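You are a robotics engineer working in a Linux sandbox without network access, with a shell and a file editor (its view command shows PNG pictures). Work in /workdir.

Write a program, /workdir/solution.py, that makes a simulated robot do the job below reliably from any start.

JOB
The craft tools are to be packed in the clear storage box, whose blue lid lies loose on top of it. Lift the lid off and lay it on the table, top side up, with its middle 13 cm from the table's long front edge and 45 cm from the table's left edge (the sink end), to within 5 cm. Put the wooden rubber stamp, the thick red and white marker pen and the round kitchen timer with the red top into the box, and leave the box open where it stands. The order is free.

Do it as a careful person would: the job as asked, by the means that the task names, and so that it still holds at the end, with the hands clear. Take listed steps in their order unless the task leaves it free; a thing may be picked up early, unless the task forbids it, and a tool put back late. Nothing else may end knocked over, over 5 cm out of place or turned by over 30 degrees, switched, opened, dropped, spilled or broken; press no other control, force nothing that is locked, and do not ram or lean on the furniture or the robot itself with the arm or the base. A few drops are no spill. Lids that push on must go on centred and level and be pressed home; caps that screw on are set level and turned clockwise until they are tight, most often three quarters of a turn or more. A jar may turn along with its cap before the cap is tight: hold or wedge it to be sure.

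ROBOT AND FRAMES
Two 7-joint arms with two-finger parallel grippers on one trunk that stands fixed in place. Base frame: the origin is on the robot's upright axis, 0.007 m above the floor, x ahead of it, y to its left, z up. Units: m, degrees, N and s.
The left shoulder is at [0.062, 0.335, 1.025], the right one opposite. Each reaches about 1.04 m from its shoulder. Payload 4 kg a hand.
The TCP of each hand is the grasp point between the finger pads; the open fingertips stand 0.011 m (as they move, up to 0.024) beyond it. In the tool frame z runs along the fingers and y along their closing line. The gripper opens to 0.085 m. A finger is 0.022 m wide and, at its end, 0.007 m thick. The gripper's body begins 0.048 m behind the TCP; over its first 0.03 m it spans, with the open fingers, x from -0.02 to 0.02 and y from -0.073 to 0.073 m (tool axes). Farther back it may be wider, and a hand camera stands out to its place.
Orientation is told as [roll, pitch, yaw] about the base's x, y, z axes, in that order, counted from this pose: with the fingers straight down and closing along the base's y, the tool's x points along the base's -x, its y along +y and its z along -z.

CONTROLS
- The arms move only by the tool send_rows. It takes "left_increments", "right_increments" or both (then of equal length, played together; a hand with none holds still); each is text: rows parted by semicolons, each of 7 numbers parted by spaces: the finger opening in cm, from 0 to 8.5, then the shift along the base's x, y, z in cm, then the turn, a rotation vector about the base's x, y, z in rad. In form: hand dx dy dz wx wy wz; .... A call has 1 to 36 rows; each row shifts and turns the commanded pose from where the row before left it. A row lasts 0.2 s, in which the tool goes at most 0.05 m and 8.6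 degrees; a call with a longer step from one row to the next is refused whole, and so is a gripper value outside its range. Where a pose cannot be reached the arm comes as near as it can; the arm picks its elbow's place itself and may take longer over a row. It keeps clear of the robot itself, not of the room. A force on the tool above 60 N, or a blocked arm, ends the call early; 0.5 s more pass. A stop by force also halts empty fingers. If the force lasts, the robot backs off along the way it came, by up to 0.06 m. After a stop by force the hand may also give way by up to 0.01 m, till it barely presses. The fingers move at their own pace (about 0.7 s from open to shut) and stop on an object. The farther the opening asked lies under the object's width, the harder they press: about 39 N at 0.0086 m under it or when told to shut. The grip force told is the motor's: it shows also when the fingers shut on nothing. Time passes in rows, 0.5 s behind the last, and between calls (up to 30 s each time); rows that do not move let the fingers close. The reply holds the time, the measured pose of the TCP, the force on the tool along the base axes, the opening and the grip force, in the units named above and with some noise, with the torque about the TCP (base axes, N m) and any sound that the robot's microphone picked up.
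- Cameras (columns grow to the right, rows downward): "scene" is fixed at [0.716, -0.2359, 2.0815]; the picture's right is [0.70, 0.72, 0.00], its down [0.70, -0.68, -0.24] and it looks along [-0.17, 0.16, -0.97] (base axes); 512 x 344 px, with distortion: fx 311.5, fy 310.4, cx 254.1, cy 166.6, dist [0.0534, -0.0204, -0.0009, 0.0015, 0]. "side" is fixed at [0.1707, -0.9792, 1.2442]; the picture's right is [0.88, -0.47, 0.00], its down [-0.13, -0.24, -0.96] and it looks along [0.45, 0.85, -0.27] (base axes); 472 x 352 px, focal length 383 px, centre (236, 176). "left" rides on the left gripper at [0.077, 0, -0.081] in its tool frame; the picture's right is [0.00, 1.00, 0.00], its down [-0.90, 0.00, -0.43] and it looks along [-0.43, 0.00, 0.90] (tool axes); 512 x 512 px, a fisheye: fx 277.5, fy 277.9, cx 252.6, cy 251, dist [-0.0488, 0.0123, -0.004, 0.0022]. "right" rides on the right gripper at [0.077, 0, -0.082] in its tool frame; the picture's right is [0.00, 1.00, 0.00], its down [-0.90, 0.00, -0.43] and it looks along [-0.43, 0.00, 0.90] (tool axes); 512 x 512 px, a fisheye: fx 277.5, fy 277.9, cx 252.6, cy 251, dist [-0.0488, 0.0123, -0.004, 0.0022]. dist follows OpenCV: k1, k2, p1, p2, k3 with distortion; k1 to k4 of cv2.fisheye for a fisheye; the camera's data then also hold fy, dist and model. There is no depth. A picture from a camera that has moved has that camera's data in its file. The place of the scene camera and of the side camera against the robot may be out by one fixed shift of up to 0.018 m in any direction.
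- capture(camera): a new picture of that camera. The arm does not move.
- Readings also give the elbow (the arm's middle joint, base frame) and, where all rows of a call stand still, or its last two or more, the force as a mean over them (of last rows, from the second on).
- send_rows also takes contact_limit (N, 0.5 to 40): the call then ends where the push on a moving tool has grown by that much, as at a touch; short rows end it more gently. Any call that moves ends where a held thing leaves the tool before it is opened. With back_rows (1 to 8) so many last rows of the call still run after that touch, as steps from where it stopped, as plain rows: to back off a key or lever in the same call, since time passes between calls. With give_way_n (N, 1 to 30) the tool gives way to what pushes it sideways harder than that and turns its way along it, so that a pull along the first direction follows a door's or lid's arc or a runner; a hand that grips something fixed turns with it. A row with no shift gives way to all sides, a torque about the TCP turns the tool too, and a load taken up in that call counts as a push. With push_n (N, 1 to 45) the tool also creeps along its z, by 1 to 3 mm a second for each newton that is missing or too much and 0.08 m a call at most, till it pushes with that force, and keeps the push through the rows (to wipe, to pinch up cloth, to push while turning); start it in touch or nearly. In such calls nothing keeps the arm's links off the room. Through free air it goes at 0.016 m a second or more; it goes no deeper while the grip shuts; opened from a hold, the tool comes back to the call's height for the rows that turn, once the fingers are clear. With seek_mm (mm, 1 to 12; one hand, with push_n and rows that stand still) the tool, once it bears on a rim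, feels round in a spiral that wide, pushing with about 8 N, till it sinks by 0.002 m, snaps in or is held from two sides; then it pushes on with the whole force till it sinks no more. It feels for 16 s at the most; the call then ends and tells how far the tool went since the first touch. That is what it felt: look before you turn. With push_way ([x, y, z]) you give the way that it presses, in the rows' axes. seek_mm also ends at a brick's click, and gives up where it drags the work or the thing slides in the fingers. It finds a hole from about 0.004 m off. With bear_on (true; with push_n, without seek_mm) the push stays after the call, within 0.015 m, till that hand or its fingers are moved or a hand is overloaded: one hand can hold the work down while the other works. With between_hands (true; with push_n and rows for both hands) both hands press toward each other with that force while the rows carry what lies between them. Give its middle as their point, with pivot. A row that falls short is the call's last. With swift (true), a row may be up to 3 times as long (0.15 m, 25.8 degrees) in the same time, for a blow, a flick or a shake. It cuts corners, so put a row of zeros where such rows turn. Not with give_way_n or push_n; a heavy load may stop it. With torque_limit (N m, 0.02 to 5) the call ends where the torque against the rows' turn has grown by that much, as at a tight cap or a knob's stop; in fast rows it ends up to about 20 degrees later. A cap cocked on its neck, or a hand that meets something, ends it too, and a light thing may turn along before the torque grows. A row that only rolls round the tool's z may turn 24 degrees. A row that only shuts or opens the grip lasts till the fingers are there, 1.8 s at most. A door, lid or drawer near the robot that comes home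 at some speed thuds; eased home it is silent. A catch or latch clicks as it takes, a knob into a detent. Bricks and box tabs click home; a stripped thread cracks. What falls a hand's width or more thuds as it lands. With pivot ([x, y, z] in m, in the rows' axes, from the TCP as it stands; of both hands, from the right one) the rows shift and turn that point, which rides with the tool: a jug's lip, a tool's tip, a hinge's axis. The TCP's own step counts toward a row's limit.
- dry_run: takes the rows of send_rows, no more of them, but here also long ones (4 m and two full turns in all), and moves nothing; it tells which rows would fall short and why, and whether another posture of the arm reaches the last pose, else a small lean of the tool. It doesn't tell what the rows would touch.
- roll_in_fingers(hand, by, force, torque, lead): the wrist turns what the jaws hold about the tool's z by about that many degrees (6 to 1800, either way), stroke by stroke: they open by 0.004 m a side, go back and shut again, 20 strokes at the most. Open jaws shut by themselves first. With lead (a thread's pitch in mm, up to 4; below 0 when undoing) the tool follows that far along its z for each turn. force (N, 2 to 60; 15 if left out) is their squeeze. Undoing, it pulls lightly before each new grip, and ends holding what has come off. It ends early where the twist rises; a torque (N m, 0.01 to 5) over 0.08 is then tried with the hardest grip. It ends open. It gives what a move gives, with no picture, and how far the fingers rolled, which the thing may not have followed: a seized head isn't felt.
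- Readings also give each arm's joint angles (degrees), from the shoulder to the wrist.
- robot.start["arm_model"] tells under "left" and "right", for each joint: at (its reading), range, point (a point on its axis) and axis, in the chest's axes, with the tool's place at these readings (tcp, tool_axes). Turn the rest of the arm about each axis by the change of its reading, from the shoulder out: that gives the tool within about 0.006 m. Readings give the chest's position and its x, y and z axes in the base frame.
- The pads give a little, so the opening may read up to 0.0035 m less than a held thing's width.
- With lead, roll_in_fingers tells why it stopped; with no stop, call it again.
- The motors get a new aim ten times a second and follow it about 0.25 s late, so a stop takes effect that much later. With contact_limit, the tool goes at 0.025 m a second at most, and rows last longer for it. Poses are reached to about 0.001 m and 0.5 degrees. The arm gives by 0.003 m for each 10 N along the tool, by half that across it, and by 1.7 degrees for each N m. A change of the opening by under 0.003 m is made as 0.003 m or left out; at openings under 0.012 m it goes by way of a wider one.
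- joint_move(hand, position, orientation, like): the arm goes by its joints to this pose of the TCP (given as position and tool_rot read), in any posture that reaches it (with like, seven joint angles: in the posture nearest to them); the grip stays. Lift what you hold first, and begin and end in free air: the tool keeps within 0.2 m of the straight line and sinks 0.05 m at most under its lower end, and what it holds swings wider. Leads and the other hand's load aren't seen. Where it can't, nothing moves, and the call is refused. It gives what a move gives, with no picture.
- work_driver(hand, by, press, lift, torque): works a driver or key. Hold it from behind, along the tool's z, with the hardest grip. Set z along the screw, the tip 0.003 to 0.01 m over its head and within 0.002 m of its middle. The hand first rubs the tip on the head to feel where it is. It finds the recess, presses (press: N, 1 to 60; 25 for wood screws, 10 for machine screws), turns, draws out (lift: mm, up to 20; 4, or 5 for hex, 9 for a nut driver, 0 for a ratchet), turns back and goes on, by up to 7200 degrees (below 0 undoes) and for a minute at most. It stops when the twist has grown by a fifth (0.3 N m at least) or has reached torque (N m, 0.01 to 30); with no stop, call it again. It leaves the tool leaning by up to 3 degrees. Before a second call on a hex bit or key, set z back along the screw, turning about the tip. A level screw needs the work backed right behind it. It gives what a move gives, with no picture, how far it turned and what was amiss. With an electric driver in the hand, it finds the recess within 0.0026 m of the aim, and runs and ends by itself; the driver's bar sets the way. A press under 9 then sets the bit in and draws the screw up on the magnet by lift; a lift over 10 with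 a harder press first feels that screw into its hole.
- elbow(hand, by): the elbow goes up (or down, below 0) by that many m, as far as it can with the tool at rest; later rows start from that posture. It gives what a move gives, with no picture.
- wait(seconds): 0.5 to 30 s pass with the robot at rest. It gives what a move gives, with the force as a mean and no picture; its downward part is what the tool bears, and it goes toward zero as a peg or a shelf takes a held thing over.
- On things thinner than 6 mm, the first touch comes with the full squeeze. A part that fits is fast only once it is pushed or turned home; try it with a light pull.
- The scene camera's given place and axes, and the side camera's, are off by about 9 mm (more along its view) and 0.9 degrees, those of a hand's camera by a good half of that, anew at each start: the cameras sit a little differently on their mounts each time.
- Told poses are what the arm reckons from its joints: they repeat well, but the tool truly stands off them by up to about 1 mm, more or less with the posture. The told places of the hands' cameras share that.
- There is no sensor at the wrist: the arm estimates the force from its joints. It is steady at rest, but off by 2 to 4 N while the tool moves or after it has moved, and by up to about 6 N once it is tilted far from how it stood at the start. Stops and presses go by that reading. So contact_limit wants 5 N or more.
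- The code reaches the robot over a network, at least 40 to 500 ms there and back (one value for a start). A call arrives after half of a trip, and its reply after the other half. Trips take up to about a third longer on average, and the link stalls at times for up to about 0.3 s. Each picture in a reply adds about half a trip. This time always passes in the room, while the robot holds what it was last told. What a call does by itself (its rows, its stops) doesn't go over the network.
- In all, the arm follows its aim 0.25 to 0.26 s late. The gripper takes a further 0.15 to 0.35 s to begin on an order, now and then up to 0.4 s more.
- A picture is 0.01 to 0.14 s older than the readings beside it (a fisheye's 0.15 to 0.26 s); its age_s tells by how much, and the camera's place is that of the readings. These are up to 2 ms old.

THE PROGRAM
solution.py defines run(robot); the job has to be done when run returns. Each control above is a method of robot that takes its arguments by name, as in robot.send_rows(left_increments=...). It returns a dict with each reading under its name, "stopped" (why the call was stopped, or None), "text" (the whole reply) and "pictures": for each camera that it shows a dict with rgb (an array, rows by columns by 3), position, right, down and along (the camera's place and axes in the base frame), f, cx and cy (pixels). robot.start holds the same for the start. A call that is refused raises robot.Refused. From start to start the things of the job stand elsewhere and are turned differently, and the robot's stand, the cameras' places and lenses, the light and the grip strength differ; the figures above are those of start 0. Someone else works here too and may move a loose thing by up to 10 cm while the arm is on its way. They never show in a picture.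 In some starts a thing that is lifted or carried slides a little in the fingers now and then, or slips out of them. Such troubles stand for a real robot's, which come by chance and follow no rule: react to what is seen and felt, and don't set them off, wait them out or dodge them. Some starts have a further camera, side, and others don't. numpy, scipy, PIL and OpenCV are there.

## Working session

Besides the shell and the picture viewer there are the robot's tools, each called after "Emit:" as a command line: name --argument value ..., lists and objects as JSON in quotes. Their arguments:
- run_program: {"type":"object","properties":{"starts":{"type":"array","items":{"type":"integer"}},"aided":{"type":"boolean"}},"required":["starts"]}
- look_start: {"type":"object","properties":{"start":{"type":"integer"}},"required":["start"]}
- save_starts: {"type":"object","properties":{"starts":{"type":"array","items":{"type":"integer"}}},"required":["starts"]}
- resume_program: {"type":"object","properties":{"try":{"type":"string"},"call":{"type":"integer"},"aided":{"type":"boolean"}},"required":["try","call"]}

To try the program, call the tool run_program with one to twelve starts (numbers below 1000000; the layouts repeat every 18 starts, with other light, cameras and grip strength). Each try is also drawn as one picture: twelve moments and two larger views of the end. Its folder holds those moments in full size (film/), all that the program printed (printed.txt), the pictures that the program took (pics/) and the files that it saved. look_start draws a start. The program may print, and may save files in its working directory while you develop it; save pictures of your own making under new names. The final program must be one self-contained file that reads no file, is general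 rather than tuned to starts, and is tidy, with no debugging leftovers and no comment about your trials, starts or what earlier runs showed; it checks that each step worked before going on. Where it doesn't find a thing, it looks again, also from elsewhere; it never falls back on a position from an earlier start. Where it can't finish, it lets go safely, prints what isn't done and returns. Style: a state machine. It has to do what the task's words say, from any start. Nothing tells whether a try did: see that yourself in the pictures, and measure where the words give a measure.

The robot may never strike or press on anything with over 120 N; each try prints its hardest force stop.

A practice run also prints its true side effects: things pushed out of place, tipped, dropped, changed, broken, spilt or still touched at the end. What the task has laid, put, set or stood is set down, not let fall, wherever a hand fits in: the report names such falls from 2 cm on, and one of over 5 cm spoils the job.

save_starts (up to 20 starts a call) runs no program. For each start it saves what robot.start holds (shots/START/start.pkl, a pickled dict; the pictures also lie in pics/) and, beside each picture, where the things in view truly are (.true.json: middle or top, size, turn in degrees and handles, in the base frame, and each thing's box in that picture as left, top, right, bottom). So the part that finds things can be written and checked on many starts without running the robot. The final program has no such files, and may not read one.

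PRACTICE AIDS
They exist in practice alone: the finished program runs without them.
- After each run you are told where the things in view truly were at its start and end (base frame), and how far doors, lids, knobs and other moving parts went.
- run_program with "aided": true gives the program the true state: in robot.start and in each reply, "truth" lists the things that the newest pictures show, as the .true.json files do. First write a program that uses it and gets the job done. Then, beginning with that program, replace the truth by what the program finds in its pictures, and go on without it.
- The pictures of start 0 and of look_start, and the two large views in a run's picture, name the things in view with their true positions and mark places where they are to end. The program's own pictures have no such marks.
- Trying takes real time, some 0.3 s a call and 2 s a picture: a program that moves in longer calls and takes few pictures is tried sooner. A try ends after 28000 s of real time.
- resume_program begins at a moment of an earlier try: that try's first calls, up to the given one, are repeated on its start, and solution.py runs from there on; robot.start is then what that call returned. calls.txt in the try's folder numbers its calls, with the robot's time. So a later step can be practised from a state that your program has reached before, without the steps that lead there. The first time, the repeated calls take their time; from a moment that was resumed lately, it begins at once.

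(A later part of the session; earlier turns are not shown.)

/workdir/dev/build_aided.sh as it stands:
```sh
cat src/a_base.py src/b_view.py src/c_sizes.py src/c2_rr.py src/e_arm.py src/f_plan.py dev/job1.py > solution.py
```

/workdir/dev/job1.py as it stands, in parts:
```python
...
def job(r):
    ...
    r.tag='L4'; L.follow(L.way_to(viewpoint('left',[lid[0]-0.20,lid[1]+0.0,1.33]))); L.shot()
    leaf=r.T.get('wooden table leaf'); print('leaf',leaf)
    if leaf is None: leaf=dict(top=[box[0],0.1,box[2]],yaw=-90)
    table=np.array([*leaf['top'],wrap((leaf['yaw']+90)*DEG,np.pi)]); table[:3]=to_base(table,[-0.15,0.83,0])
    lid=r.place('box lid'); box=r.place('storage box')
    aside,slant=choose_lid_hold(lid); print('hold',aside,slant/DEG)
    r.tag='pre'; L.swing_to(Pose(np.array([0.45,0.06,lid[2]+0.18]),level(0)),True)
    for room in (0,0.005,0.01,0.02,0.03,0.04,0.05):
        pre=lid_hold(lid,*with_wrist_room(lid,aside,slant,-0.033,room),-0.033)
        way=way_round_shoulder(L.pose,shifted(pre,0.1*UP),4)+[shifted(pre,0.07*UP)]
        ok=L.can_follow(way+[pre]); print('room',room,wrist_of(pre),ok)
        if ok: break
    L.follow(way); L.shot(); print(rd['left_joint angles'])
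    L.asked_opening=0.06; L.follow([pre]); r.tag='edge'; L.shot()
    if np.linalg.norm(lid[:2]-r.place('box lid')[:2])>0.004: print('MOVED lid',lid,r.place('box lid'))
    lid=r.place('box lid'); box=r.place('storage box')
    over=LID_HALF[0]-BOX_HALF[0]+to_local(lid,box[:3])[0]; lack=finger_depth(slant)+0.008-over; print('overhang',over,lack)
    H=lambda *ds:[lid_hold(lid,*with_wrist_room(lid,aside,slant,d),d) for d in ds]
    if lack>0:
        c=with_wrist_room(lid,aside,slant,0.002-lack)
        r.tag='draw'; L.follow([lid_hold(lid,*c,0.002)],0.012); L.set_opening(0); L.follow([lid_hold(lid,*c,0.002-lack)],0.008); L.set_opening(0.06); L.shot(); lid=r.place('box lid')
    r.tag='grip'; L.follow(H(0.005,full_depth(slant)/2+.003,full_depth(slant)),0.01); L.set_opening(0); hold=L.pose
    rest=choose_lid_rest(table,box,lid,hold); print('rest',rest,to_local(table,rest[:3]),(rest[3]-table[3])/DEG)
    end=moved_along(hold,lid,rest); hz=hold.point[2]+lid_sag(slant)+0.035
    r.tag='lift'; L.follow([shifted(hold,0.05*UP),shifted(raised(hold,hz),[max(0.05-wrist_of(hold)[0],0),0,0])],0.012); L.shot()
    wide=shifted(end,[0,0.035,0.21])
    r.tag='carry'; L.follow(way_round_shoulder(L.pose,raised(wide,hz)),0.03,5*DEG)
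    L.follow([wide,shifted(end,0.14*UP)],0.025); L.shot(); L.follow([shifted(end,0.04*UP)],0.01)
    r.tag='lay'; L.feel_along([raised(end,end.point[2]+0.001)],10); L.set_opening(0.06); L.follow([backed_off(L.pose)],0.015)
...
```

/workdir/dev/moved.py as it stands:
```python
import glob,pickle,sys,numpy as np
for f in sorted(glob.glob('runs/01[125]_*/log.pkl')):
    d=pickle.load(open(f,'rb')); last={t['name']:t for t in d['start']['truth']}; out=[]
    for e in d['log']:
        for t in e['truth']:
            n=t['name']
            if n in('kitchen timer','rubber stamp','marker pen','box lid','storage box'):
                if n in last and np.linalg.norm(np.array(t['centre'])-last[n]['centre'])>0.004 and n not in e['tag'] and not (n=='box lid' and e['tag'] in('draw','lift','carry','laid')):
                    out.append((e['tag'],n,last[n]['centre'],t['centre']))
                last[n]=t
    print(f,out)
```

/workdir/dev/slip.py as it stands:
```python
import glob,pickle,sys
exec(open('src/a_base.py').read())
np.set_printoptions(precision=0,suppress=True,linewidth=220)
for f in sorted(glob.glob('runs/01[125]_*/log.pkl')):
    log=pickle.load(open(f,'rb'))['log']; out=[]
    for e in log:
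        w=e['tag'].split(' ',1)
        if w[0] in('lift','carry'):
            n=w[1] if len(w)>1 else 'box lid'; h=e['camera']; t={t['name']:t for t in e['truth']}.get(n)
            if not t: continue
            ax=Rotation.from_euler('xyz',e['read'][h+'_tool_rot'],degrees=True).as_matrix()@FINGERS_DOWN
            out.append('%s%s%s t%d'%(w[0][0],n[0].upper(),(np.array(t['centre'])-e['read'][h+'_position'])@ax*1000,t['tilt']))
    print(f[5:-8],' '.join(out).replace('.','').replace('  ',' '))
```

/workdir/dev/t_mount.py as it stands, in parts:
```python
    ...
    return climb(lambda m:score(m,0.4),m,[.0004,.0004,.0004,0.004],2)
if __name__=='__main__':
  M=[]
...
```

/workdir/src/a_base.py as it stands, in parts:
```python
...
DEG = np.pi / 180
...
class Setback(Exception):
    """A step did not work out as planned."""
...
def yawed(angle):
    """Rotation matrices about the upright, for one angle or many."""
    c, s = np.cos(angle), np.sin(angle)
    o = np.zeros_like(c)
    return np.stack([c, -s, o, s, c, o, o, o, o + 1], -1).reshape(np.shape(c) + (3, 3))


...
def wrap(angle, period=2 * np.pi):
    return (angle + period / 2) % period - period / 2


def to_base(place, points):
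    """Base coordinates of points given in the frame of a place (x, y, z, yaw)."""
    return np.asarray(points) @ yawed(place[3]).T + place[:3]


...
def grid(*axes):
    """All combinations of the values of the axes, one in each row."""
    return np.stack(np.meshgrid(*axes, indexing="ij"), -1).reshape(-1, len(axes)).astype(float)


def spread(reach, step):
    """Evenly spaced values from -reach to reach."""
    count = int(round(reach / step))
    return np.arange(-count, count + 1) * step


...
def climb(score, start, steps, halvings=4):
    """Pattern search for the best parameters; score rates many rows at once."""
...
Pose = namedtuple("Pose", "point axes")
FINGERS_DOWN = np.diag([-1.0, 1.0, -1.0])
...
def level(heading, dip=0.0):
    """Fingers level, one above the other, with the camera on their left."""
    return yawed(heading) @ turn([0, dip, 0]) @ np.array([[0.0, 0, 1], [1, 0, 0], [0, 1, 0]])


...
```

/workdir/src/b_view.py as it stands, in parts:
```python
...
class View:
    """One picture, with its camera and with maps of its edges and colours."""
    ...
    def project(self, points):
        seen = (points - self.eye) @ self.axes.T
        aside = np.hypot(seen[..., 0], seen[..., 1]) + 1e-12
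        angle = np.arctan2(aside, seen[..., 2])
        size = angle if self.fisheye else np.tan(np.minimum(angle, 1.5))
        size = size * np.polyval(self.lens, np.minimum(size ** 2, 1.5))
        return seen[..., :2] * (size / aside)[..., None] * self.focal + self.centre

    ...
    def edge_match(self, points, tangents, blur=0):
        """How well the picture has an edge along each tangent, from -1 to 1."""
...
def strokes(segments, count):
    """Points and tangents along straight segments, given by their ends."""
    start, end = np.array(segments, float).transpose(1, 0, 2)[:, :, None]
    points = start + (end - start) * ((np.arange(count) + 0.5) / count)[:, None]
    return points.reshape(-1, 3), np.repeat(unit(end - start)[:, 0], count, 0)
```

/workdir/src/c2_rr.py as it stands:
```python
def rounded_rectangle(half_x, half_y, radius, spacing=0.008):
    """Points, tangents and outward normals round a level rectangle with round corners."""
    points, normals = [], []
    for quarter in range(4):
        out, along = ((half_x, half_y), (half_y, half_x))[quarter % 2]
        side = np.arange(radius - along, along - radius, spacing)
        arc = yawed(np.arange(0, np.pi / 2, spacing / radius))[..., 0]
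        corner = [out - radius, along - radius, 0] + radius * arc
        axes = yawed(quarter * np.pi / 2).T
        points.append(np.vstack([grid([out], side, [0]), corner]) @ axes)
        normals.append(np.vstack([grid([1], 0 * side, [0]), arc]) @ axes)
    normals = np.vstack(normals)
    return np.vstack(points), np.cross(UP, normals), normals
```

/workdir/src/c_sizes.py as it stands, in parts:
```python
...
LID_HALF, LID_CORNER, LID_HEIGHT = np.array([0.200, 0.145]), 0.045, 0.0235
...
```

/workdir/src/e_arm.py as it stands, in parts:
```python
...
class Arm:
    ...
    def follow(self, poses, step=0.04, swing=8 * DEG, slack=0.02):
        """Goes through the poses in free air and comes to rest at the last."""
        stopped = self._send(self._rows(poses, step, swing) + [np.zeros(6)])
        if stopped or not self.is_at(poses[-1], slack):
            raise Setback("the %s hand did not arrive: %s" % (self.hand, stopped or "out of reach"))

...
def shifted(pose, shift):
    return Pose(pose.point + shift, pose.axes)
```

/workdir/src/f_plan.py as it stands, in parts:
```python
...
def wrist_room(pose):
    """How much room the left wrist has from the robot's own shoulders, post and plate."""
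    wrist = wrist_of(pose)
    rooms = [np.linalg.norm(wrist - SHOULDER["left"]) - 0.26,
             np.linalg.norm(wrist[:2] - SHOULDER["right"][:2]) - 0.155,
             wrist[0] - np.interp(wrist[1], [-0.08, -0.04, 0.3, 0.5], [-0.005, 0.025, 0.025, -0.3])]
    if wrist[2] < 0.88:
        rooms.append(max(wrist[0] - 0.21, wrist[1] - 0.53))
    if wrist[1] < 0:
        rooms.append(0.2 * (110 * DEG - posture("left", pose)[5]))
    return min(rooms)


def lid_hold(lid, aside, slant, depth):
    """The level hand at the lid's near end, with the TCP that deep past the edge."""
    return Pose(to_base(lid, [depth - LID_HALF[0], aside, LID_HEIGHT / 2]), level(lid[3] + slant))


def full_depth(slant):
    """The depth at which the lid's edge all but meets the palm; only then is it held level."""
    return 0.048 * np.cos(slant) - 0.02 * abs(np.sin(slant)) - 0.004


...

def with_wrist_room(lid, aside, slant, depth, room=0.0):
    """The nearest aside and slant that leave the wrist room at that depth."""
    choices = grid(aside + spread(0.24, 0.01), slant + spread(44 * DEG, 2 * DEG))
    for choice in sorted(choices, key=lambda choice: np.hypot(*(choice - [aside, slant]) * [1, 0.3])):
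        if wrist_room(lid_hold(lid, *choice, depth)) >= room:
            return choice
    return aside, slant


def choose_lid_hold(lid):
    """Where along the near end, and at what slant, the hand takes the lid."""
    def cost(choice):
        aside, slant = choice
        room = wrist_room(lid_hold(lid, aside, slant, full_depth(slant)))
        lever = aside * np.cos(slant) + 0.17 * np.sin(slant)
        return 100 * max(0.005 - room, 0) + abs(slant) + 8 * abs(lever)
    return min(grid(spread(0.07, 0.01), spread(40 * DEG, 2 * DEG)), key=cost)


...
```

```bash
cd /workdir && python - <<'EOF'
s=open('src/f_plan.py').read()
s=s.replace('0.2 * (110 * DEG - posture','0.5 * (111 * DEG - posture')
a=s.index('def lid_hold'); b=s.index('def full_depth')
s=s[:a]+'''def lid_hold(lid, aside, slant, depth, dip=0.0):
    """The left hand at the lid's near end, with the TCP that deep past the edge."""
    point = to_base(lid, [depth - LID_HALF[0], aside, LID_HEIGHT / 2])
    return Pose(point, level(lid[3] + slant, dip))


'''+s[b:]
a=s.index('def with_wrist_room'); b=s.index('def choose_lid_hold')
s=s[:a]+'''def roomy_lid_hold(lid, aside, slant, depth, dip=0.0, room=0.0):
    """The nearest pose at that depth that leaves the wrist so much room."""
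    changes = grid(spread(0.2, 0.01), spread(40 * DEG, 2 * DEG))
    for change in sorted(changes, key=lambda change: np.hypot(*change * [1, 0.3])):
        pose = lid_hold(lid, aside + change[0], slant + change[1], depth, dip)
        if wrist_room(pose) >= room:
            return pose
    raise Setback("the lid is too near to the robot")


'''+s[b:]
open('src/f_plan.py','w').write(s)
s=open('dev/job1.py').read()
s=s.replace("pre=lid_hold(lid,*with_wrist_room(lid,aside,slant,-0.033,room),-0.033)","pre=roomy_lid_hold(lid,aside,slant,-0.02,25*DEG,room)")
s=s.replace("L.asked_opening=0.06; L.follow([pre]);","L.follow([pre]);")
s=s.replace("lid_hold(lid,*with_wrist_room(lid,aside,slant,d),d)","roomy_lid_hold(lid,aside,slant,d)")
s=s.replace("c=with_wrist_room(lid,aside,slant,0.002-lack)","c=H(0.002-lack)[0]")
s=s.replace("L.follow([lid_hold(lid,*c,0.002)],0.012)","L.follow([shifted(c,lack*yawed(lid[3])[:,0])],0.012)").replace("[lid_hold(lid,*c,0.002-lack)]","[c]")
open('dev/job1.py','w').write(s)
EOF
sh dev/build_aided.sh; python -c "import solution"
```

```text
(no output)
```

Emit:
run_program --starts '[123,15,22]' --aided true

```text
start 123: the program ran to its end; ended at 254 s after 105 calls; force stops 0; side effects: none; picture: runs/017_start123/film.png
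truly, at the start (base frame, m): box lid middle [0.441, 0.1, 1.042], turned 4.0 degrees; kitchen timer middle [0.61, -0.399, 0.806], turned -110.0 degrees; storage box middle [0.461, 0.101, 0.909], turned -86.0 degrees; rubber stamp middle [0.605, -0.165, 0.827], turned 78.0 degrees; marker pen middle [0.413, -0.371, 0.797], turned -91.0 degrees; plywood blank middle [0.454, 0.093, 0.822], turned -83.0 degrees; plywood blank middle [0.457, 0.101, 0.81], turned -86.0 degrees; plywood blank middle [0.461, 0.109, 0.798], turned -89.0 degrees
truly, at the end (base frame, m): box lid middle [0.401, 0.531, 0.8], turned -23.0 degrees; wooden table leaf top [0.464, 0.154, 0.788], turned -85.0 degrees; kitchen timer middle [0.507, 0.024, 0.845], turned 33.0 degrees; storage box middle [0.461, 0.101, 0.909], turned -86.0 degrees; rubber stamp middle [0.415, 0.178, 0.867], turned 73.0 degrees; marker pen middle [0.462, 0.101, 0.837], turned 69.0 degrees; dial middle [0.507, 0.024, 0.876], turned to 0.2 degrees (shut 0.0, open 355.0); plywood blank middle [0.454, 0.093, 0.822], turned -83.0 degrees; plywood blank middle [0.457, 0.101, 0.81], turned -86.0 degrees; plywood blank middle [0.461, 0.109, 0.798], turned -89.0 degrees
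truly, parts that move: dial turns from 0 (shut) to 355 (open) degrees: 0 at the start, 0 to 0.2 on the way, 0.2 at the end

start 15: the program ran to its end; ended at 312 s after 144 calls; force stops 0; side effects: none; picture: runs/017_start15/film.png
truly, at the start (base frame, m): box lid middle [0.441, 0.1, 1.038], turned 4.0 degrees; kitchen timer middle [0.61, -0.399, 0.801], turned -110.0 degrees; storage box middle [0.461, 0.101, 0.905], turned -86.0 degrees; rubber stamp middle [0.605, -0.165, 0.823], turned 78.0 degrees; marker pen middle [0.413, -0.371, 0.793], turned -91.0 degrees; plywood blank middle [0.454, 0.093, 0.818], turned -83.0 degrees; plywood blank middle [0.457, 0.101, 0.806], turned -86.0 degrees; plywood blank middle [0.461, 0.109, 0.794], turned -89.0 degrees
truly, at the end (base frame, m): box lid middle [0.407, 0.532, 0.796], turned -23.0 degrees; wooden table leaf top [0.464, 0.154, 0.784], turned -85.0 degrees; kitchen timer middle [0.508, 0.022, 0.841], turned 49.0 degrees; storage box middle [0.461, 0.101, 0.905], turned -86.0 degrees; rubber stamp middle [0.628, -0.349, 0.798], turned -170.0 degrees; marker pen middle [0.463, 0.101, 0.833], turned 69.0 degrees; dial middle [0.508, 0.022, 0.872], turned to 0.0 degrees (shut 0.0, open 355.0); plywood blank middle [0.454, 0.093, 0.818], turned -83.0 degrees; plywood blank middle [0.457, 0.101, 0.806], turned -86.0 degrees; plywood blank middle [0.461, 0.109, 0.794], turned -89.0 degrees
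truly, parts that move: dial turns from 0 (shut) to 355 (open) degrees: 0 at the start, 0 to 0 on the way, 0 at the end

start 22: the program ran to its end; ended at 197 s after 96 calls; force stops 0; side effects: none; picture: runs/017_start22/film.png
truly, at the start (base frame, m): box lid middle [0.631, 0.019, 1.024], turned 172.0 degrees; wooden table leaf top [0.639, 0.117, 0.77], turned -89.0 degrees; kitchen timer middle [0.722, -0.481, 0.787], turned 143.0 degrees; storage box middle [0.611, 0.022, 0.891], turned 82.0 degrees; rubber stamp middle [0.685, -0.25, 0.809], turned -97.0 degrees; marker pen middle [0.581, -0.622, 0.779], turned 27.0 degrees
truly, at the end (base frame, m): box lid middle [0.593, 0.496, 0.782], turned 171.0 degrees; wooden table leaf top [0.639, 0.117, 0.77], turned -89.0 degrees; kitchen timer middle [0.64, -0.063, 0.827], turned -77.0 degrees; storage box middle [0.611, 0.022, 0.891], turned 82.0 degrees; rubber stamp middle [0.584, 0.107, 0.849], turned -118.0 degrees; marker pen middle [0.613, 0.021, 0.819], turned 67.0 degrees; dial middle [0.64, -0.063, 0.858], turned to 0.1 degrees (shut 0.0, open 355.0); plywood blank middle [0.62, 0.029, 0.804], turned 85.0 degrees; plywood blank middle [0.615, 0.021, 0.792], turned 82.0 degrees; plywood blank middle [0.61, 0.014, 0.78], turned 79.0 degrees
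truly, parts that move: dial turns from 0 (shut) to 355 (open) degrees: 0 at the start, 0 to 0.2 on the way, 0.1 at the end
```

```bash
cd /workdir && for s in 123 15; do echo == $s; grep -E '^(room|MOVED)' runs/017_start$s/printed.txt; grep -B2 -E '^(SETBACK)' runs/017_start$s/printed.txt | grep -v SETBACK| cut -c1-200; done; grep -E 'rubber' runs/017_start15/printed.txt | tail -22 | cut -c1-150; sed -i 's/01\[125\]/017/' dev/moved.py dev/slip.py; python dev/moved.py; python dev/slip.py
```

```text
== 123
room 0 [-0.00441104 -0.1722111   1.17276166] True
put 0.009964885208567318 1.6372469605631987 [ 0.03959061 -0.0808558   0.0671    ]
62 lift kitchen timer r 163.8 [0.6096, -0.3999, 0.9004] F [0.9, -1.1, -0.8] 0.0067 1.5 [0.61, -0.399, 0.806] -100.0 0 stopped in row 6 (right hand): the held thing left the tool; the commanded pose is
== 15
room 0 [-0.00441104 -0.1722111   1.16876166] True
82 lift rubber stamp r 189.5 [0.6135, -0.2116, 1.1212] F [0.3, -1.2, -0.8] 0.0254 25.5 [0.616, -0.211, 1.096] 77.0 7  
83 carry rubber stamp r 190.9 [0.5744, -0.135, 1.1218] F [-0.4, 0.0, -1.0] 0.0 20.2 [0.636, -0.378, 0.825] 177.0 44 stopped in row 4 (right hand): the held thing left the tool; the commanded pose is n
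116 lift rubber stamp r 251.8 [0.6284, -0.3487, 1.1207] F [0.0, -0.8, -0.6] 0.0 21.1 [0.628, -0.349, 0.798] -170.0 93  
117 carry rubber stamp r 257.6 [0.4147, 0.1793, 1.1204] F [1.0, -1.2, 0.4] 0.0 21.1 [0.628, -0.349, 0.798] -170.0 93  
119 carry rubber stamp r 260.2 [0.4153, 0.1781, 0.9128] F [0.2, -0.6, -0.4] 0.0 20.8 [0.628, -0.349, 0.798] -170.0 93  
120 put rubber stamp r 264.2 [0.4149, 0.1782, 0.8474] F [0.0, -0.9, 1.0] 0.0 21.5 [0.628, -0.349, 0.798] -170.0 93  
121 put rubber stamp r 265.9 [0.415, 0.1782, 0.8479] F [0.0, -0.9, 1.0] 0.0437 0.1 [0.628, -0.349, 0.798] -170.0 93  
122 put rubber stamp r 268.1 [0.4156, 0.179, 0.9735] F [-0.5, -1.0, -0.3] 0.0437 0.1 [0.628, -0.349, 0.798] -170.0 93  
124 done rubber stamp r 270.4 [0.4156, 0.1781, 1.1216] F [-0.6, -1.1, 0.7] 0.0437 0.0 [0.628, -0.349, 0.798] -170.0 93  
take rubber stamp [ 0.  0. -1.] 0.1953486396487949 0.0033438367317480053 {'name': 'rubber stamp', 'centre': [0.628, -0.349, 0.798], 'size': [0.062, 0.
125 high rubber stamp r 275.1 [0.6283, -0.3493, 1.121] F [-0.7, -1.0, 0.1] 0.0846 0.0 [0.628, -0.349, 0.798] -170.0 93  
127 near rubber stamp r 277.2 [0.628, -0.3482, 0.929] F [-0.1, -1.1, 0.0] 0.0846 0.1 [0.628, -0.349, 0.798] -170.0 93  
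129 near rubber stamp r 278.9 [0.628, -0.3483, 0.9293] F [-0.1, -1.1, 0.0] 0.0647 0.2 [0.628, -0.349, 0.798] -170.0 93  
130 down rubber stamp r 283.9 [0.6277, -0.348, 0.8431] F [0.0, -1.1, -0.5] 0.0647 0.1 [0.628, -0.349, 0.798] -170.0 93  
131 down rubber stamp r 286.1 [0.6278, -0.3484, 0.8432] F [-0.2, -1.3, 0.0] 0.0 15.4 [0.628, -0.349, 0.798] -170.0 93  
132 lift rubber stamp r 288.1 [0.6279, -0.3496, 0.9298] F [-0.4, -1.1, -0.7] 0.0 15.5 [0.628, -0.349, 0.798] -170.0 93  
134 lift rubber stamp r 291.5 [0.6275, -0.3475, 1.1202] F [0.3, -1.3, 0.0] 0.0 16.0 [0.628, -0.349, 0.798] -170.0 93  
135 carry rubber stamp r 297.1 [0.4166, 0.1784, 1.1202] F [0.5, -0.9, 0.9] 0.0 14.9 [0.628, -0.349, 0.798] -170.0 93  
137 carry rubber stamp r 299.7 [0.4155, 0.178, 0.9111] F [-0.8, -1.4, -0.2] 0.0 14.9 [0.628, -0.349, 0.798] -170.0 93  
138 put rubber stamp r 303.7 [0.4153, 0.1776, 0.8473] F [-0.1, -1.2, 2.0] 0.0 16.8 [0.628, -0.349, 0.798] -170.0 93  
139 put rubber stamp r 305.3 [0.4156, 0.1777, 0.8469] F [-0.8, -1.4, 0.0] 0.0441 0.1 [0.628, -0.349, 0.798] -170.0 93  
140 put rubber stamp r 307.5 [0.4145, 0.1786, 0.9714] F [-0.5, -1.0, -0.3] 0.0441 0.1 [0.628, -0.349, 0.798] -170.0 93  
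142 done rubber stamp r 309.8 [0.4157, 0.1785, 1.121] F [-0.4, -1.6, -0.9] 0.0441 0.2 [0.628, -0.349, 0.798] -170.0 93  
todo ['rubber stamp']
runs/017_start123/log.pkl []
runs/017_start15/log.pkl []
runs/017_start22/log.pkl []
017_start123 lB[ 3 -32 180] t9 cB[ 5 -40 180] t11 lM[ 0 2 16] t2 cM[ 1 0 16] t5 lK[ 1 -1 10] t1 cK[ 0 -1 10] t2 lR[ 3 -0 26] t0 cR[ 3 1 25] t11
017_start15 lB[ 4 -58 178] t17 cB[ 5 -58 178] t16 lM[ 0 1 16] t0 cM[ 0 2 16] t4 lK[-1 -0 9] t0 cK[-2 -1 10] t1 lR[ 4 0 25] t0 lR[ -1 -1 132] t93 cR[-20 598 265] t93 lR[ -1  1 132] t93 cR[-20 598 265] t93 lR[ -0 -0 132] t93 cR[-22 597 263] t93
017_start22 lB[ 10  2 159] t0 cB[ 12 -4 159] t2 lM[ 0 1 16] t0 cM[-0 1 17] t14 lK[-1 0 9] t1 cK[-1 1 9] t11 lR[ 8 -1 24] t1 cR[ 8 -0 23] t11
```

```bash
cd /workdir && cat > dev/data.py <<'EOF'
import glob,pickle,sys,time,os
for _f in sorted(glob.glob('src/[a-f]*.py')): exec(open(_f).read())
np.set_printoptions(precision=1,suppress=True,linewidth=220)
from PIL import Image,ImageDraw
LOGS=[f for f in sorted(glob.glob('runs/01[1257]_*/log.pkl')) if f.split('/')[1] not in('011_start15','012_start15','015_start123')]
def load(f):
    d=pickle.load(open(f,'rb')); T={t['name']:t for t in d['start'].get('truth',[])}
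    for e in d['log']:
        T={**T,**{t['name']:t for t in e['truth'] or []}}; e['T']=T
    return d
def tool_of(read,h): return Pose(np.array(read[h+'_position']),Rotation.from_euler('xyz',read[h+'_tool_rot'],degrees=True).as_matrix()@FINGERS_DOWN)
def shot_of(e):
    h=e['camera']; return dict(picture=e['picture'],tool=tool_of(e['read'],h),opening=e['read'][h+'_opening'])
def view_of(e,mounts=None):
    if e['camera'] in('scene','side'): return View(e['picture'])
    return View(mount=mounts[e['camera']] if mounts else np.zeros(4),**shot_of(e))
def first(d,tag): return next((e for e in d['log'] if e['tag']==tag),None)
def place_of(t):
    y=t['yaw']*DEG
    if t['name']=='storage box': y+=np.pi/2
    return np.array([*t['centre'][:2],t['foot_top_z'][0],wrap(y,np.pi)])
def crop(rgb,px,r,size):
    return Image.fromarray(rgb).crop((int(px[0])-r,int(px[1])-r,int(px[0])+r,int(px[1])+r)).resize((size,size),Image.BICUBIC)
def sheet(ims,n,out='/tmp/m.png'):
    w=max(i.width for i in ims);h=max(i.height for i in ims); M=Image.new('RGB',(n*w,-(-len(ims)//n)*h))
    for i,im in enumerate(ims): M.paste(im,((i%n)*w,(i//n)*h))
    M.save(out)
def dots(v,sets,scale=1):
    im=Image.fromarray(v.rgb); im=im.resize((int(im.width*scale),int(im.height*scale)),Image.BICUBIC); dr=ImageDraw.Draw(im)
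    for pts,c in sets:
        for p in (v.project(np.asarray(pts).reshape(-1,3))+0.5)*scale-0.5: dr.point((round(p[0]),round(p[1])),c)
    return im
EOF
python - <<'EOF'
exec(open('dev/data.py').read())
ims=[]
for f in LOGS:
    d=load(f)
    for n in ('rubber stamp','marker pen','kitchen timer'):
        for tag,r in (('B2',50),('near '+n,110)):
            e=first(d,tag); v=view_of(e); ims.append(crop(v.rgb,v.project(np.array(e['T'][n]['centre'])),r,130))
sheet(ims,12)
EOF
```

```text
(no output)
```

View /tmp/m.png

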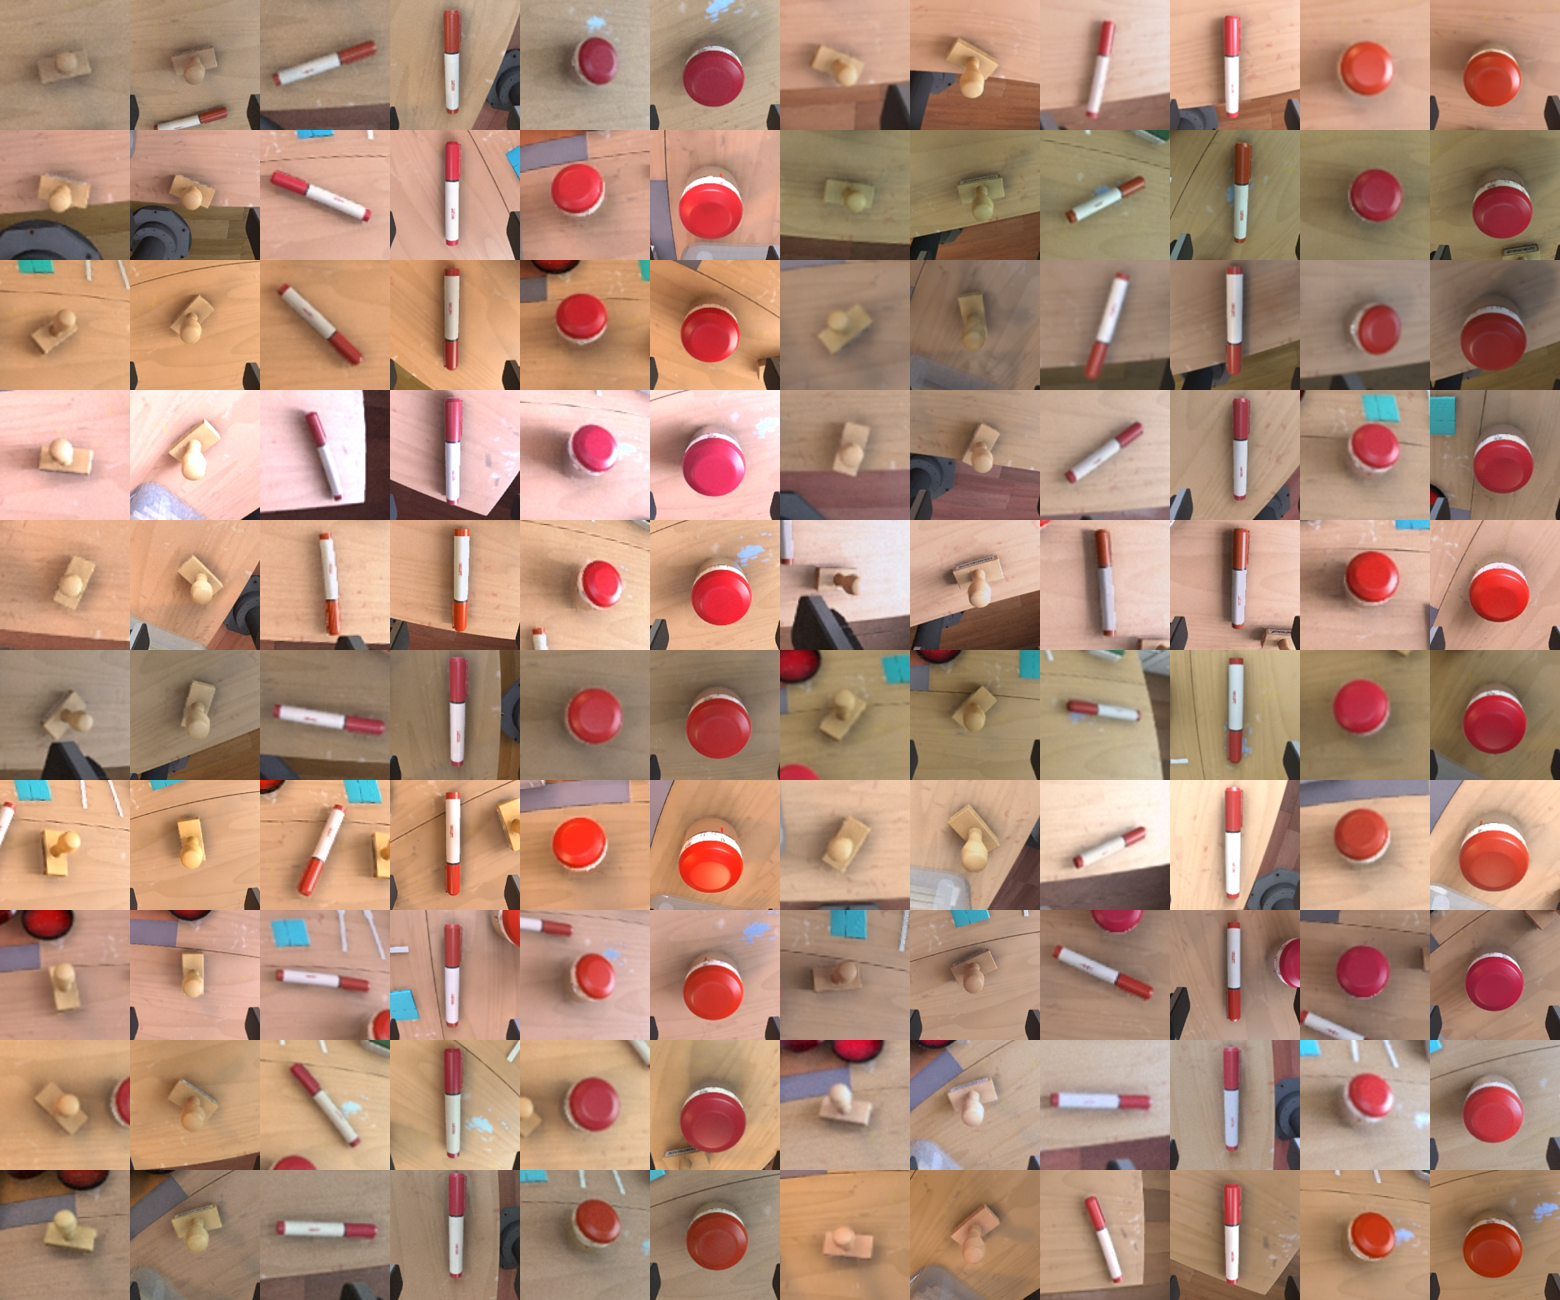

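```bash
cd /workdir && cat > dev/t_mount3.py <<'EOF'
exec(open('dev/data.py').read())
def pad_edges(opening,tip=0.009,th=0.0075,w=0.011,ln=0.0375):
    segs=[]
    for s in (-1,1):
        i,o=s*opening/2,s*(opening/2+th)
        segs+=[((w,i,tip),(w,o,tip)),((w,i,tip),(-w,i,tip)),((-w,i,tip),(-w,i,tip-0.03)),((w,o,tip),(w,o,tip-0.009)),((w,i,tip),(w,i,tip-ln)),((w,i,tip-ln),(w,o,tip-ln))]
    return strokes(segs,8)
def camera_mount(views,**kw):
    def score(m,blur):
        tot=0
        for v in views:
            p,t=pad_edges(v.opening,**kw); p=p@v.tool.axes.T+v.tool.point; t=t@v.tool.axes.T
            seen=((p-v.eye)@v.axes.T-m[:,None,:3])@yawed(m[:,3])@v.axes+v.eye
            tot=tot+v.edge_match(seen,t,blur).mean(1)
        return tot/len(views)
    g=grid(spread(0.014,0.002),spread(0.014,0.002),spread(0.018,0.003),[0])
    sc=score(g,2.5); res=[]
    for k in np.argsort(-sc)[:6]:
        m,_=climb(lambda m:score(m,1.5),g[k],[.001,.001,.001,0.01],0)
        res.append(climb(lambda m:score(m,0),m,[.0005,.0005,.0005,0.005],2))
    return max(res,key=lambda r:r[1])
if __name__=='__main__':
  ims=[];M=[]
  for f in LOGS:
    d=load(f)
    for h,tags in (('left',['L1','L2','L3']),('right',['R1','R2','B2'])):
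        es=[first(d,t) for t in tags]; vs=[view_of(e) for e in es]; t0=time.time(); m,s=camera_mount(vs)
        M.append(np.r_[m*[1000,1000,1000,57.3],s*100]); print(f[5:-8],h,M[-1],round(time.time()-t0,1),(vs[0].eye-vs[0].tool.point)@vs[0].tool.axes*1000)
        if len(ims)<6:
            v=view_of(es[1],{h:m}); p,_=pad_edges(v.opening); ims.append(dots(v,[(p@v.tool.axes.T+v.tool.point,(0,255,0))],2.4).crop((170,660,1070,1000)))
  sheet(ims,2); print(np.mean(M,0),np.std(M,0))
EOF
python dev/t_mount3.py
```

```text
011_start0 left [-11.2  14.4  15.8   1.   13.8] 0.5 [ 76.9   1.8 -81. ]
011_start0 right [ 6.   3.3  6.   0.  16.4] 0.7 [ 76.1  -0.7 -81.4]
011_start14 left [ 4.8  1.1 -3.5  0.3 26.1] 0.5 [ 77.1   1.6 -80.9]
011_start14 right [10.   5.8 16.8 -0.9 16.4] 0.5 [ 76.3  -0.7 -81.2]
011_start16 left [-8.3 -2.1 -0.7 -3.1 25.4] 0.6 [ 76.8   1.6 -81. ]
011_start16 right [ 5.2  6.5  6.4 -1.7 20.6] 0.5 [ 76.2  -0.6 -81.5]
012_start1 left [ 2.   5.1 12.6 -0.4 18. ] 0.6 [ 76.8   1.7 -80.8]
012_start1 right [-7.8 -2.5 -7.6 -0.1 23. ] 0.5 [ 76.   -0.5 -81.5]
012_start2 left [ -4.4   3.1 -14.6  -0.2  39.4] 0.5 [ 76.8   1.9 -80.8]
012_start2 right [ 4.8  0.9 -6.  -0.4 28.6] 0.8 [ 75.8  -0.7 -81.7]
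012_start3 left [ 1.4  3.9  1.9  0.2 24.1] 1.1 [ 77.    1.5 -80.9]
012_start3 right [-3.1 15.  16.8 -0.4 12.5] 0.5 [ 75.9  -0.9 -81.5]
012_start4 left [ 2.9 -3.5  5.6 -0.8 12.2] 0.6 [ 77.1   1.4 -81. ]
012_start4 right [ 0.2 -3.3 19.8 -0.9 14.8] 0.6 [ 75.8  -1.2 -81.7]
012_start5 left [ 1.2 -3.1 16.5  1.  16. ] 0.6 [ 76.7   1.6 -80.7]
012_start5 right [ -6.1   1.6 -12.2   0.2  34. ] 0.6 [ 76.3  -0.9 -81.6]
015_start24 left [-0.9 -4.  17.1 -0.6 15.1] 0.6 [ 77.    1.6 -81. ]
015_start24 right [-5.9  0.  -3.5 -0.5 21.9] 0.6 [ 76.3  -0.8 -81.5]
015_start25 left [-8.  -3.4 -5.  -0.4 27.2] 1.0 [ 77.2   1.7 -81.2]
015_start25 right [-3.1  2.9 -8.   0.  33.6] 0.9 [ 76.2  -1.  -81.6]
015_start26 left [ 11.2 -14.   -3.   -2.5  14.5] 0.6 [ 76.7   1.6 -80.5]
015_start26 right [-0.5 -4.4 20.3  0.2 13.8] 0.5 [ 75.7  -0.7 -81.6]
015_start27 left [-4.  13.  16.6  1.4 12.2] 0.5 [ 76.9   1.7 -81.1]
015_start27 right [ 1.4 -0.9 16.8  0.4 17.5] 0.5 [ 76.1  -0.8 -81.6]
015_start28 left [ 2.1 -4.  20.4  1.1 14.5] 0.5 [ 76.6   1.3 -81. ]
015_start28 right [ 7.   2.9  5.9 -0.6 19.5] 0.6 [ 75.9  -0.9 -81.2]
015_start29 left [ -3.1  -0.1 -14.9   0.   25.5] 0.6 [ 77.    1.7 -81. ]
015_start29 right [ 1.5 12.5 14.6 -0.8 12.5] 0.5 [ 76.4  -1.  -81.3]
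015_start30 left [-5.   4.9  6.4  0.1 23.5] 0.5 [ 76.8   1.6 -81. ]
015_start30 right [ -2.5 -10.3 -23.    0.8  17.5] 0.6 [ 76.   -1.1 -81.6]
015_start31 left [ 9.3  5.6 15.6  0.2 18.7] 0.6 [ 77.5   1.8 -80.9]
015_start31 right [ 2.1  2.  -8.1  0.  29.7] 0.5 [ 76.   -0.7 -81.4]
015_start35 left [ 2.8 14.6  4.6  1.3 11.5] 0.5 [ 76.9   1.7 -81.1]
015_start35 right [-0.1 15.  13.1 -0.7  9.3] 0.4 [ 76.1  -0.9 -81.5]
017_start123 left [ 4.4  0.5 -2.8  0.4 19.3] 0.5 [ 77.    1.6 -80.8]
017_start123 right [ 6.1  3.9  6.1  0.5 20.1] 0.4 [ 76.   -0.9 -81.3]
017_start15 left [-2.   1.9 -4.1  0.6 18.4] 0.4 [ 77.2   1.7 -81.2]
017_start15 right [-2.5  7.6  4.6  2.1 24.1] 0.4 [ 75.8  -0.6 -81.4]
017_start22 left [-5.9  4.6  0.6  1.1 22.4] 0.4 [ 76.9   1.8 -81. ]
017_start22 right [ 6.4  2.9  4.  -0.4 20.6] 0.5 [ 76.1  -0.7 -81.3]
[ 0.2  2.5  4.2 -0.1 20.1] [ 5.3  6.5 11.1  1.   6.7]
```

View /tmp/m.png

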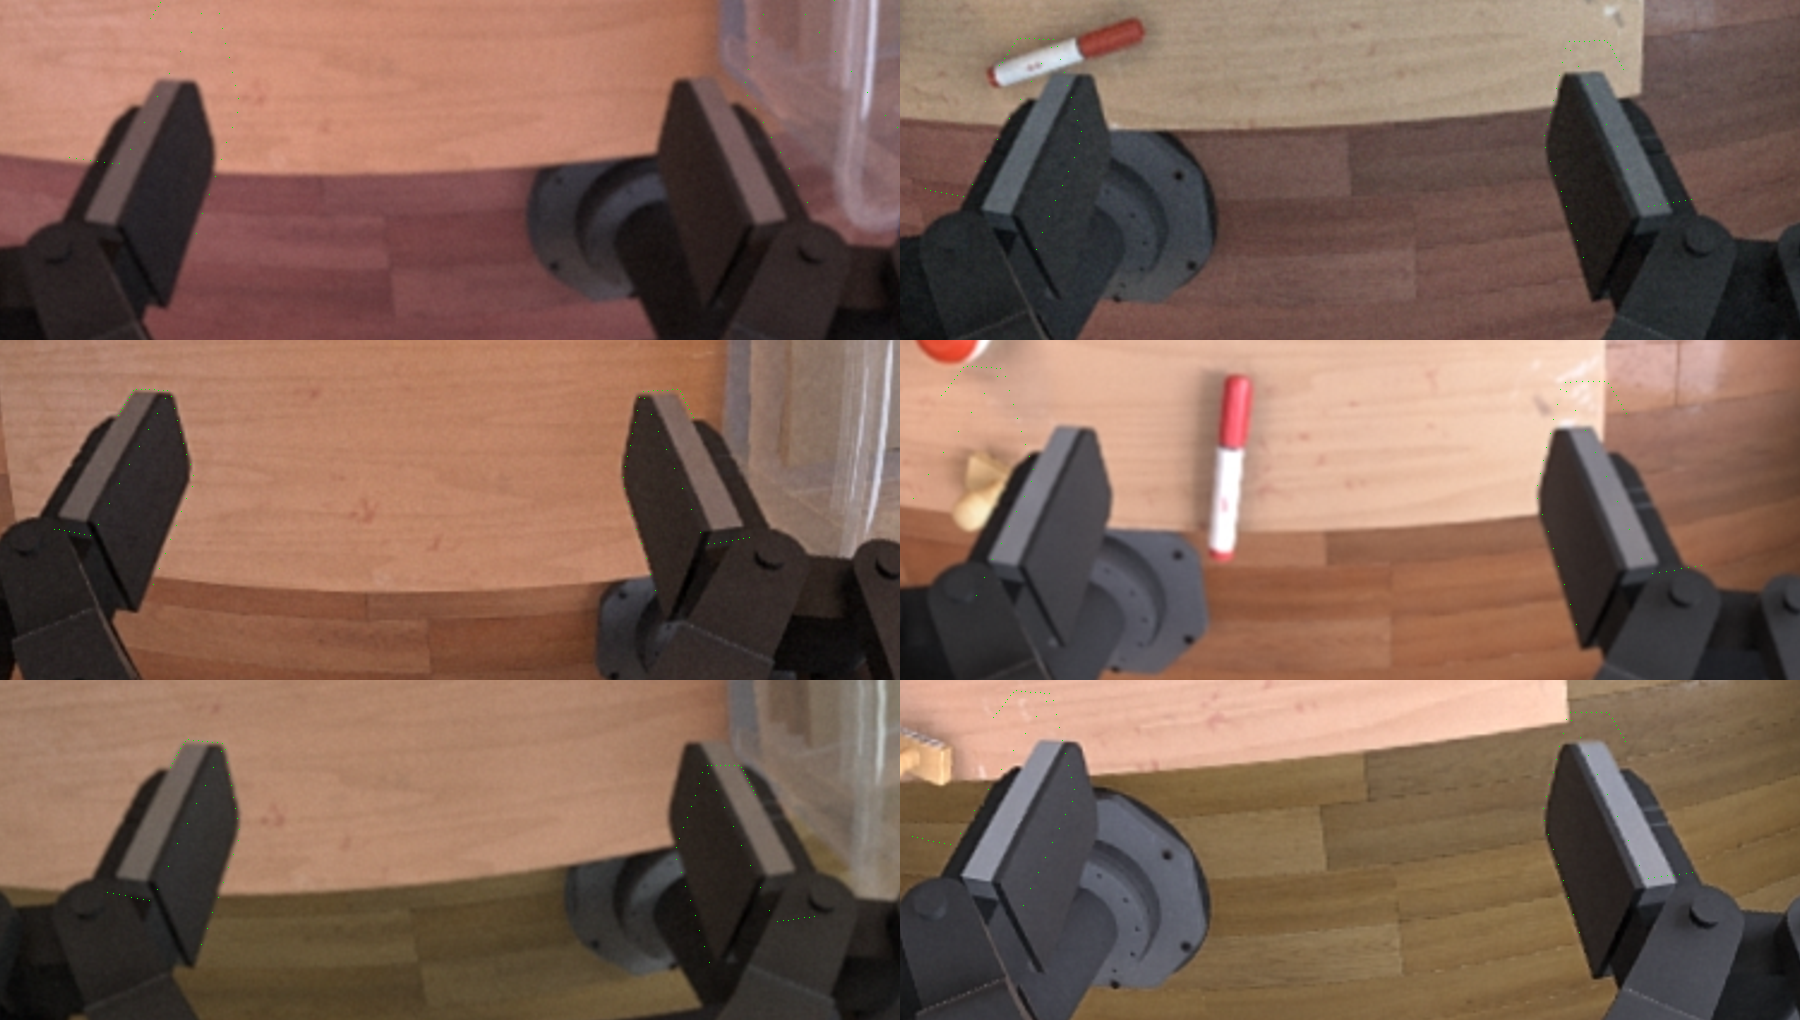

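```bash
cd /workdir && cat > dev/t_mount3.py <<'EOF'
exec(open('dev/data.py').read())
def pad_edges(opening,tip=0.0095,th=0.0075,w=0.011,ln=0.0375,rub=0.0012,ex=0.0):
    segs=[]
    for s in (-1,1):
        i,r,o=s*(opening/2+ex+np.array([0,rub,th]))
        segs+=[((w,r,tip),(w,o,tip)),((w,i,tip),(-w,i,tip)),((-w,i,tip),(-w,i,tip-0.03)),((w,o,tip),(w,o,tip-ln)),((w,r,tip),(w,r,tip-ln)),((w,r,tip-ln),(w,o,tip-ln))]
    return strokes(segs,8)
def scorer(views,**kw):
    def score(m,blur):
        tot=0
        for v in views:
            p,t=pad_edges(v.opening,**kw); p=p@v.tool.axes.T+v.tool.point; t=t@v.tool.axes.T
            seen=((p-v.eye)@v.axes.T-m[:,None,:3])@yawed(m[:,3])@v.axes+v.eye
            tot=tot+v.edge_match(seen,t,blur).mean(1)
        return tot/len(views)
    return score
def camera_mount(views,**kw):
    score=scorer(views,**kw)
    g=grid(spread(0.014,0.002),spread(0.014,0.002),spread(0.021,0.003),[0])
    sc=score(g,2.5); res=[]
    for k in np.argsort(-sc)[:6]:
        m,_=climb(lambda m:score(m,1.5),g[k],[.001,.001,.001,0.01],0)
        res.append(climb(lambda m:score(m,0),m,[.0005,.0005,.0005,0.005],2))
    return max(res,key=lambda r:r[1])
def bare(e):
    s=shot_of(e); v=View(s['picture']); v.tool=s['tool']; v.opening=s['opening']; return v
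if __name__=='__main__':
  ims=[];M=[];keep=[]
  for f in LOGS:
    d=load(f)
    for h,tags in (('left',['L1','L2','L3']),('right',['R1','R2','B2'])):
        es=[first(d,t) for t in tags]; vs=[bare(e) for e in es]; t0=time.time(); m,s=camera_mount(vs)
        M.append(np.r_[m*[1000,1000,1000,57.3],s*100]); print(f[5:-8],h,M[-1],end='\n' if h=='right' else ' ')
        if len(keep)<8: keep.append((vs[1:2],m))
        if len(ims)<6:
            v=view_of(es[1],{h:m}); p,_=pad_edges(v.opening); ims.append(dots(v,[(p@v.tool.axes.T+v.tool.point,(0,255,0))],2.4).crop((170,660,1070,1000)))
  sheet(ims,2); print(np.mean(M,0),np.std(M,0))
  base=dict(th=0.0075,w=0.011,ln=0.0375,rub=0.0012)
  for k,dv in (('th',.0004),('w',.0004),('ln',.001),('rub',.0003)):
    print(k,[round(np.mean([climb(lambda m:scorer(vs,**{**base,k:base[k]+j*dv})(m,0),m,[.0003,.0003,.0003,0.003],1)[1] for vs,m in keep]),3) for j in (-2,-1,0,1,2)])
EOF
python dev/t_mount3.py
```

```text
011_start0 left [-1.  -2.9  0.9  0.5 70.5] 011_start0 right [ 3.1 -3.  -2.   0.1 66.7]
011_start14 left [ 5.   2.3 -3.9  0.3 64.9] 011_start14 right [ 3.5 -6.4 -3.2  0.1 76.6]
011_start16 left [-4.8 -0.9 -3.1  0.1 70.9] 011_start16 right [ 4.1 -1.   2.1  0.2 70.2]
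012_start1 left [-1.4  3.9  6.1  0.1 69.7] 012_start1 right [-7.6 -3.  -7.5 -0.3 71. ]
012_start2 left [ -4.1   3.5 -14.4   0.1  66.7] 012_start2 right [ 5.2  1.  -6.  -0.2 64.5]
012_start3 left [ 1.6  3.9  2.9  0.3 72.4] 012_start3 right [ 2.8 -2.4  8.9  0.1 77.4]
012_start4 left [ 3.8 -3.1  6.1 -0.4 69.3] 012_start4 right [ 1.9 -0.8  6.2  0.1 72. ]
012_start5 left [-1.5  1.   3.6  0.1 69.4] 012_start5 right [-7.5  2.8 -5.4  0.9 66.1]
015_start24 left [-2.4  0.5  2.  -0.1 71.9] 015_start24 right [-6.1 -0.6 -3.1 -0.5 64.9]
015_start25 left [-7.8 -2.9 -4.5  0.3 72. ] 015_start25 right [-3.3  2.5 -7.4 -0.1 71.5]
015_start26 left [ 1.5 -2.8  1.8 -0.4 69. ] 015_start26 right [-2.8 -0.9  9.6  0.  68.2]
015_start27 left [ 0.2 -0.2 -5.1 -0.6 71. ] 015_start27 right [ 1.5  2.   3.3  0.2 70. ]
015_start28 left [-0.6 -2.1 12.9 -0.1 71.3] 015_start28 right [ 4.6 -3.  -1.9  0.4 69.4]
015_start29 left [ -3.5   0.6 -12.5   0.1  66.6] 015_start29 right [ 2.6 -2.8 15.5 -0.2 69. ]
015_start30 left [-4.6  5.4  6.6  0.2 69. ] 015_start30 right [ 3.4 -5.4 -1.  -0.1 74.1]
015_start31 left [ 1.9 -2.5 -7.1 -0.1 67.3] 015_start31 right [ 2.   1.5 -7.6  0.1 68.6]
015_start35 left [ 0.2 -0.6 -1.6  0.4 70.6] 015_start35 right [ 2.3 -5.1 11.4  0.4 74. ]
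017_start123 left [ 4.1  0.  -0.6 -0.1 71.5] 017_start123 right [ 3.5  2.1 -1.9  1.1 68.1]
017_start15 left [-0.9  1.6 -4.2  0.7 74.4] 017_start15 right [-0.9  5.2  1.9  0.1 61.6]
017_start22 left [-2.9  0.  -9.   0.4 67.9] 017_start22 right [ 3.3 -3.5 -4.5 -0.1 69.6]
[-0.  -0.4 -0.4  0.1 69.7] [3.7 2.8 6.7 0.3 3.2]
th [np.float64(0.744), np.float64(0.741), np.float64(0.729), np.float64(0.704), np.float64(0.665)]
w [np.float64(0.744), np.float64(0.74), np.float64(0.729), np.float64(0.703), np.float64(0.657)]
ln [np.float64(0.782), np.float64(0.748), np.float64(0.729), np.float64(0.705), np.float64(0.643)]
rub [np.float64(0.693), np.float64(0.71), np.float64(0.729), np.float64(0.741), np.float64(0.748)]
```

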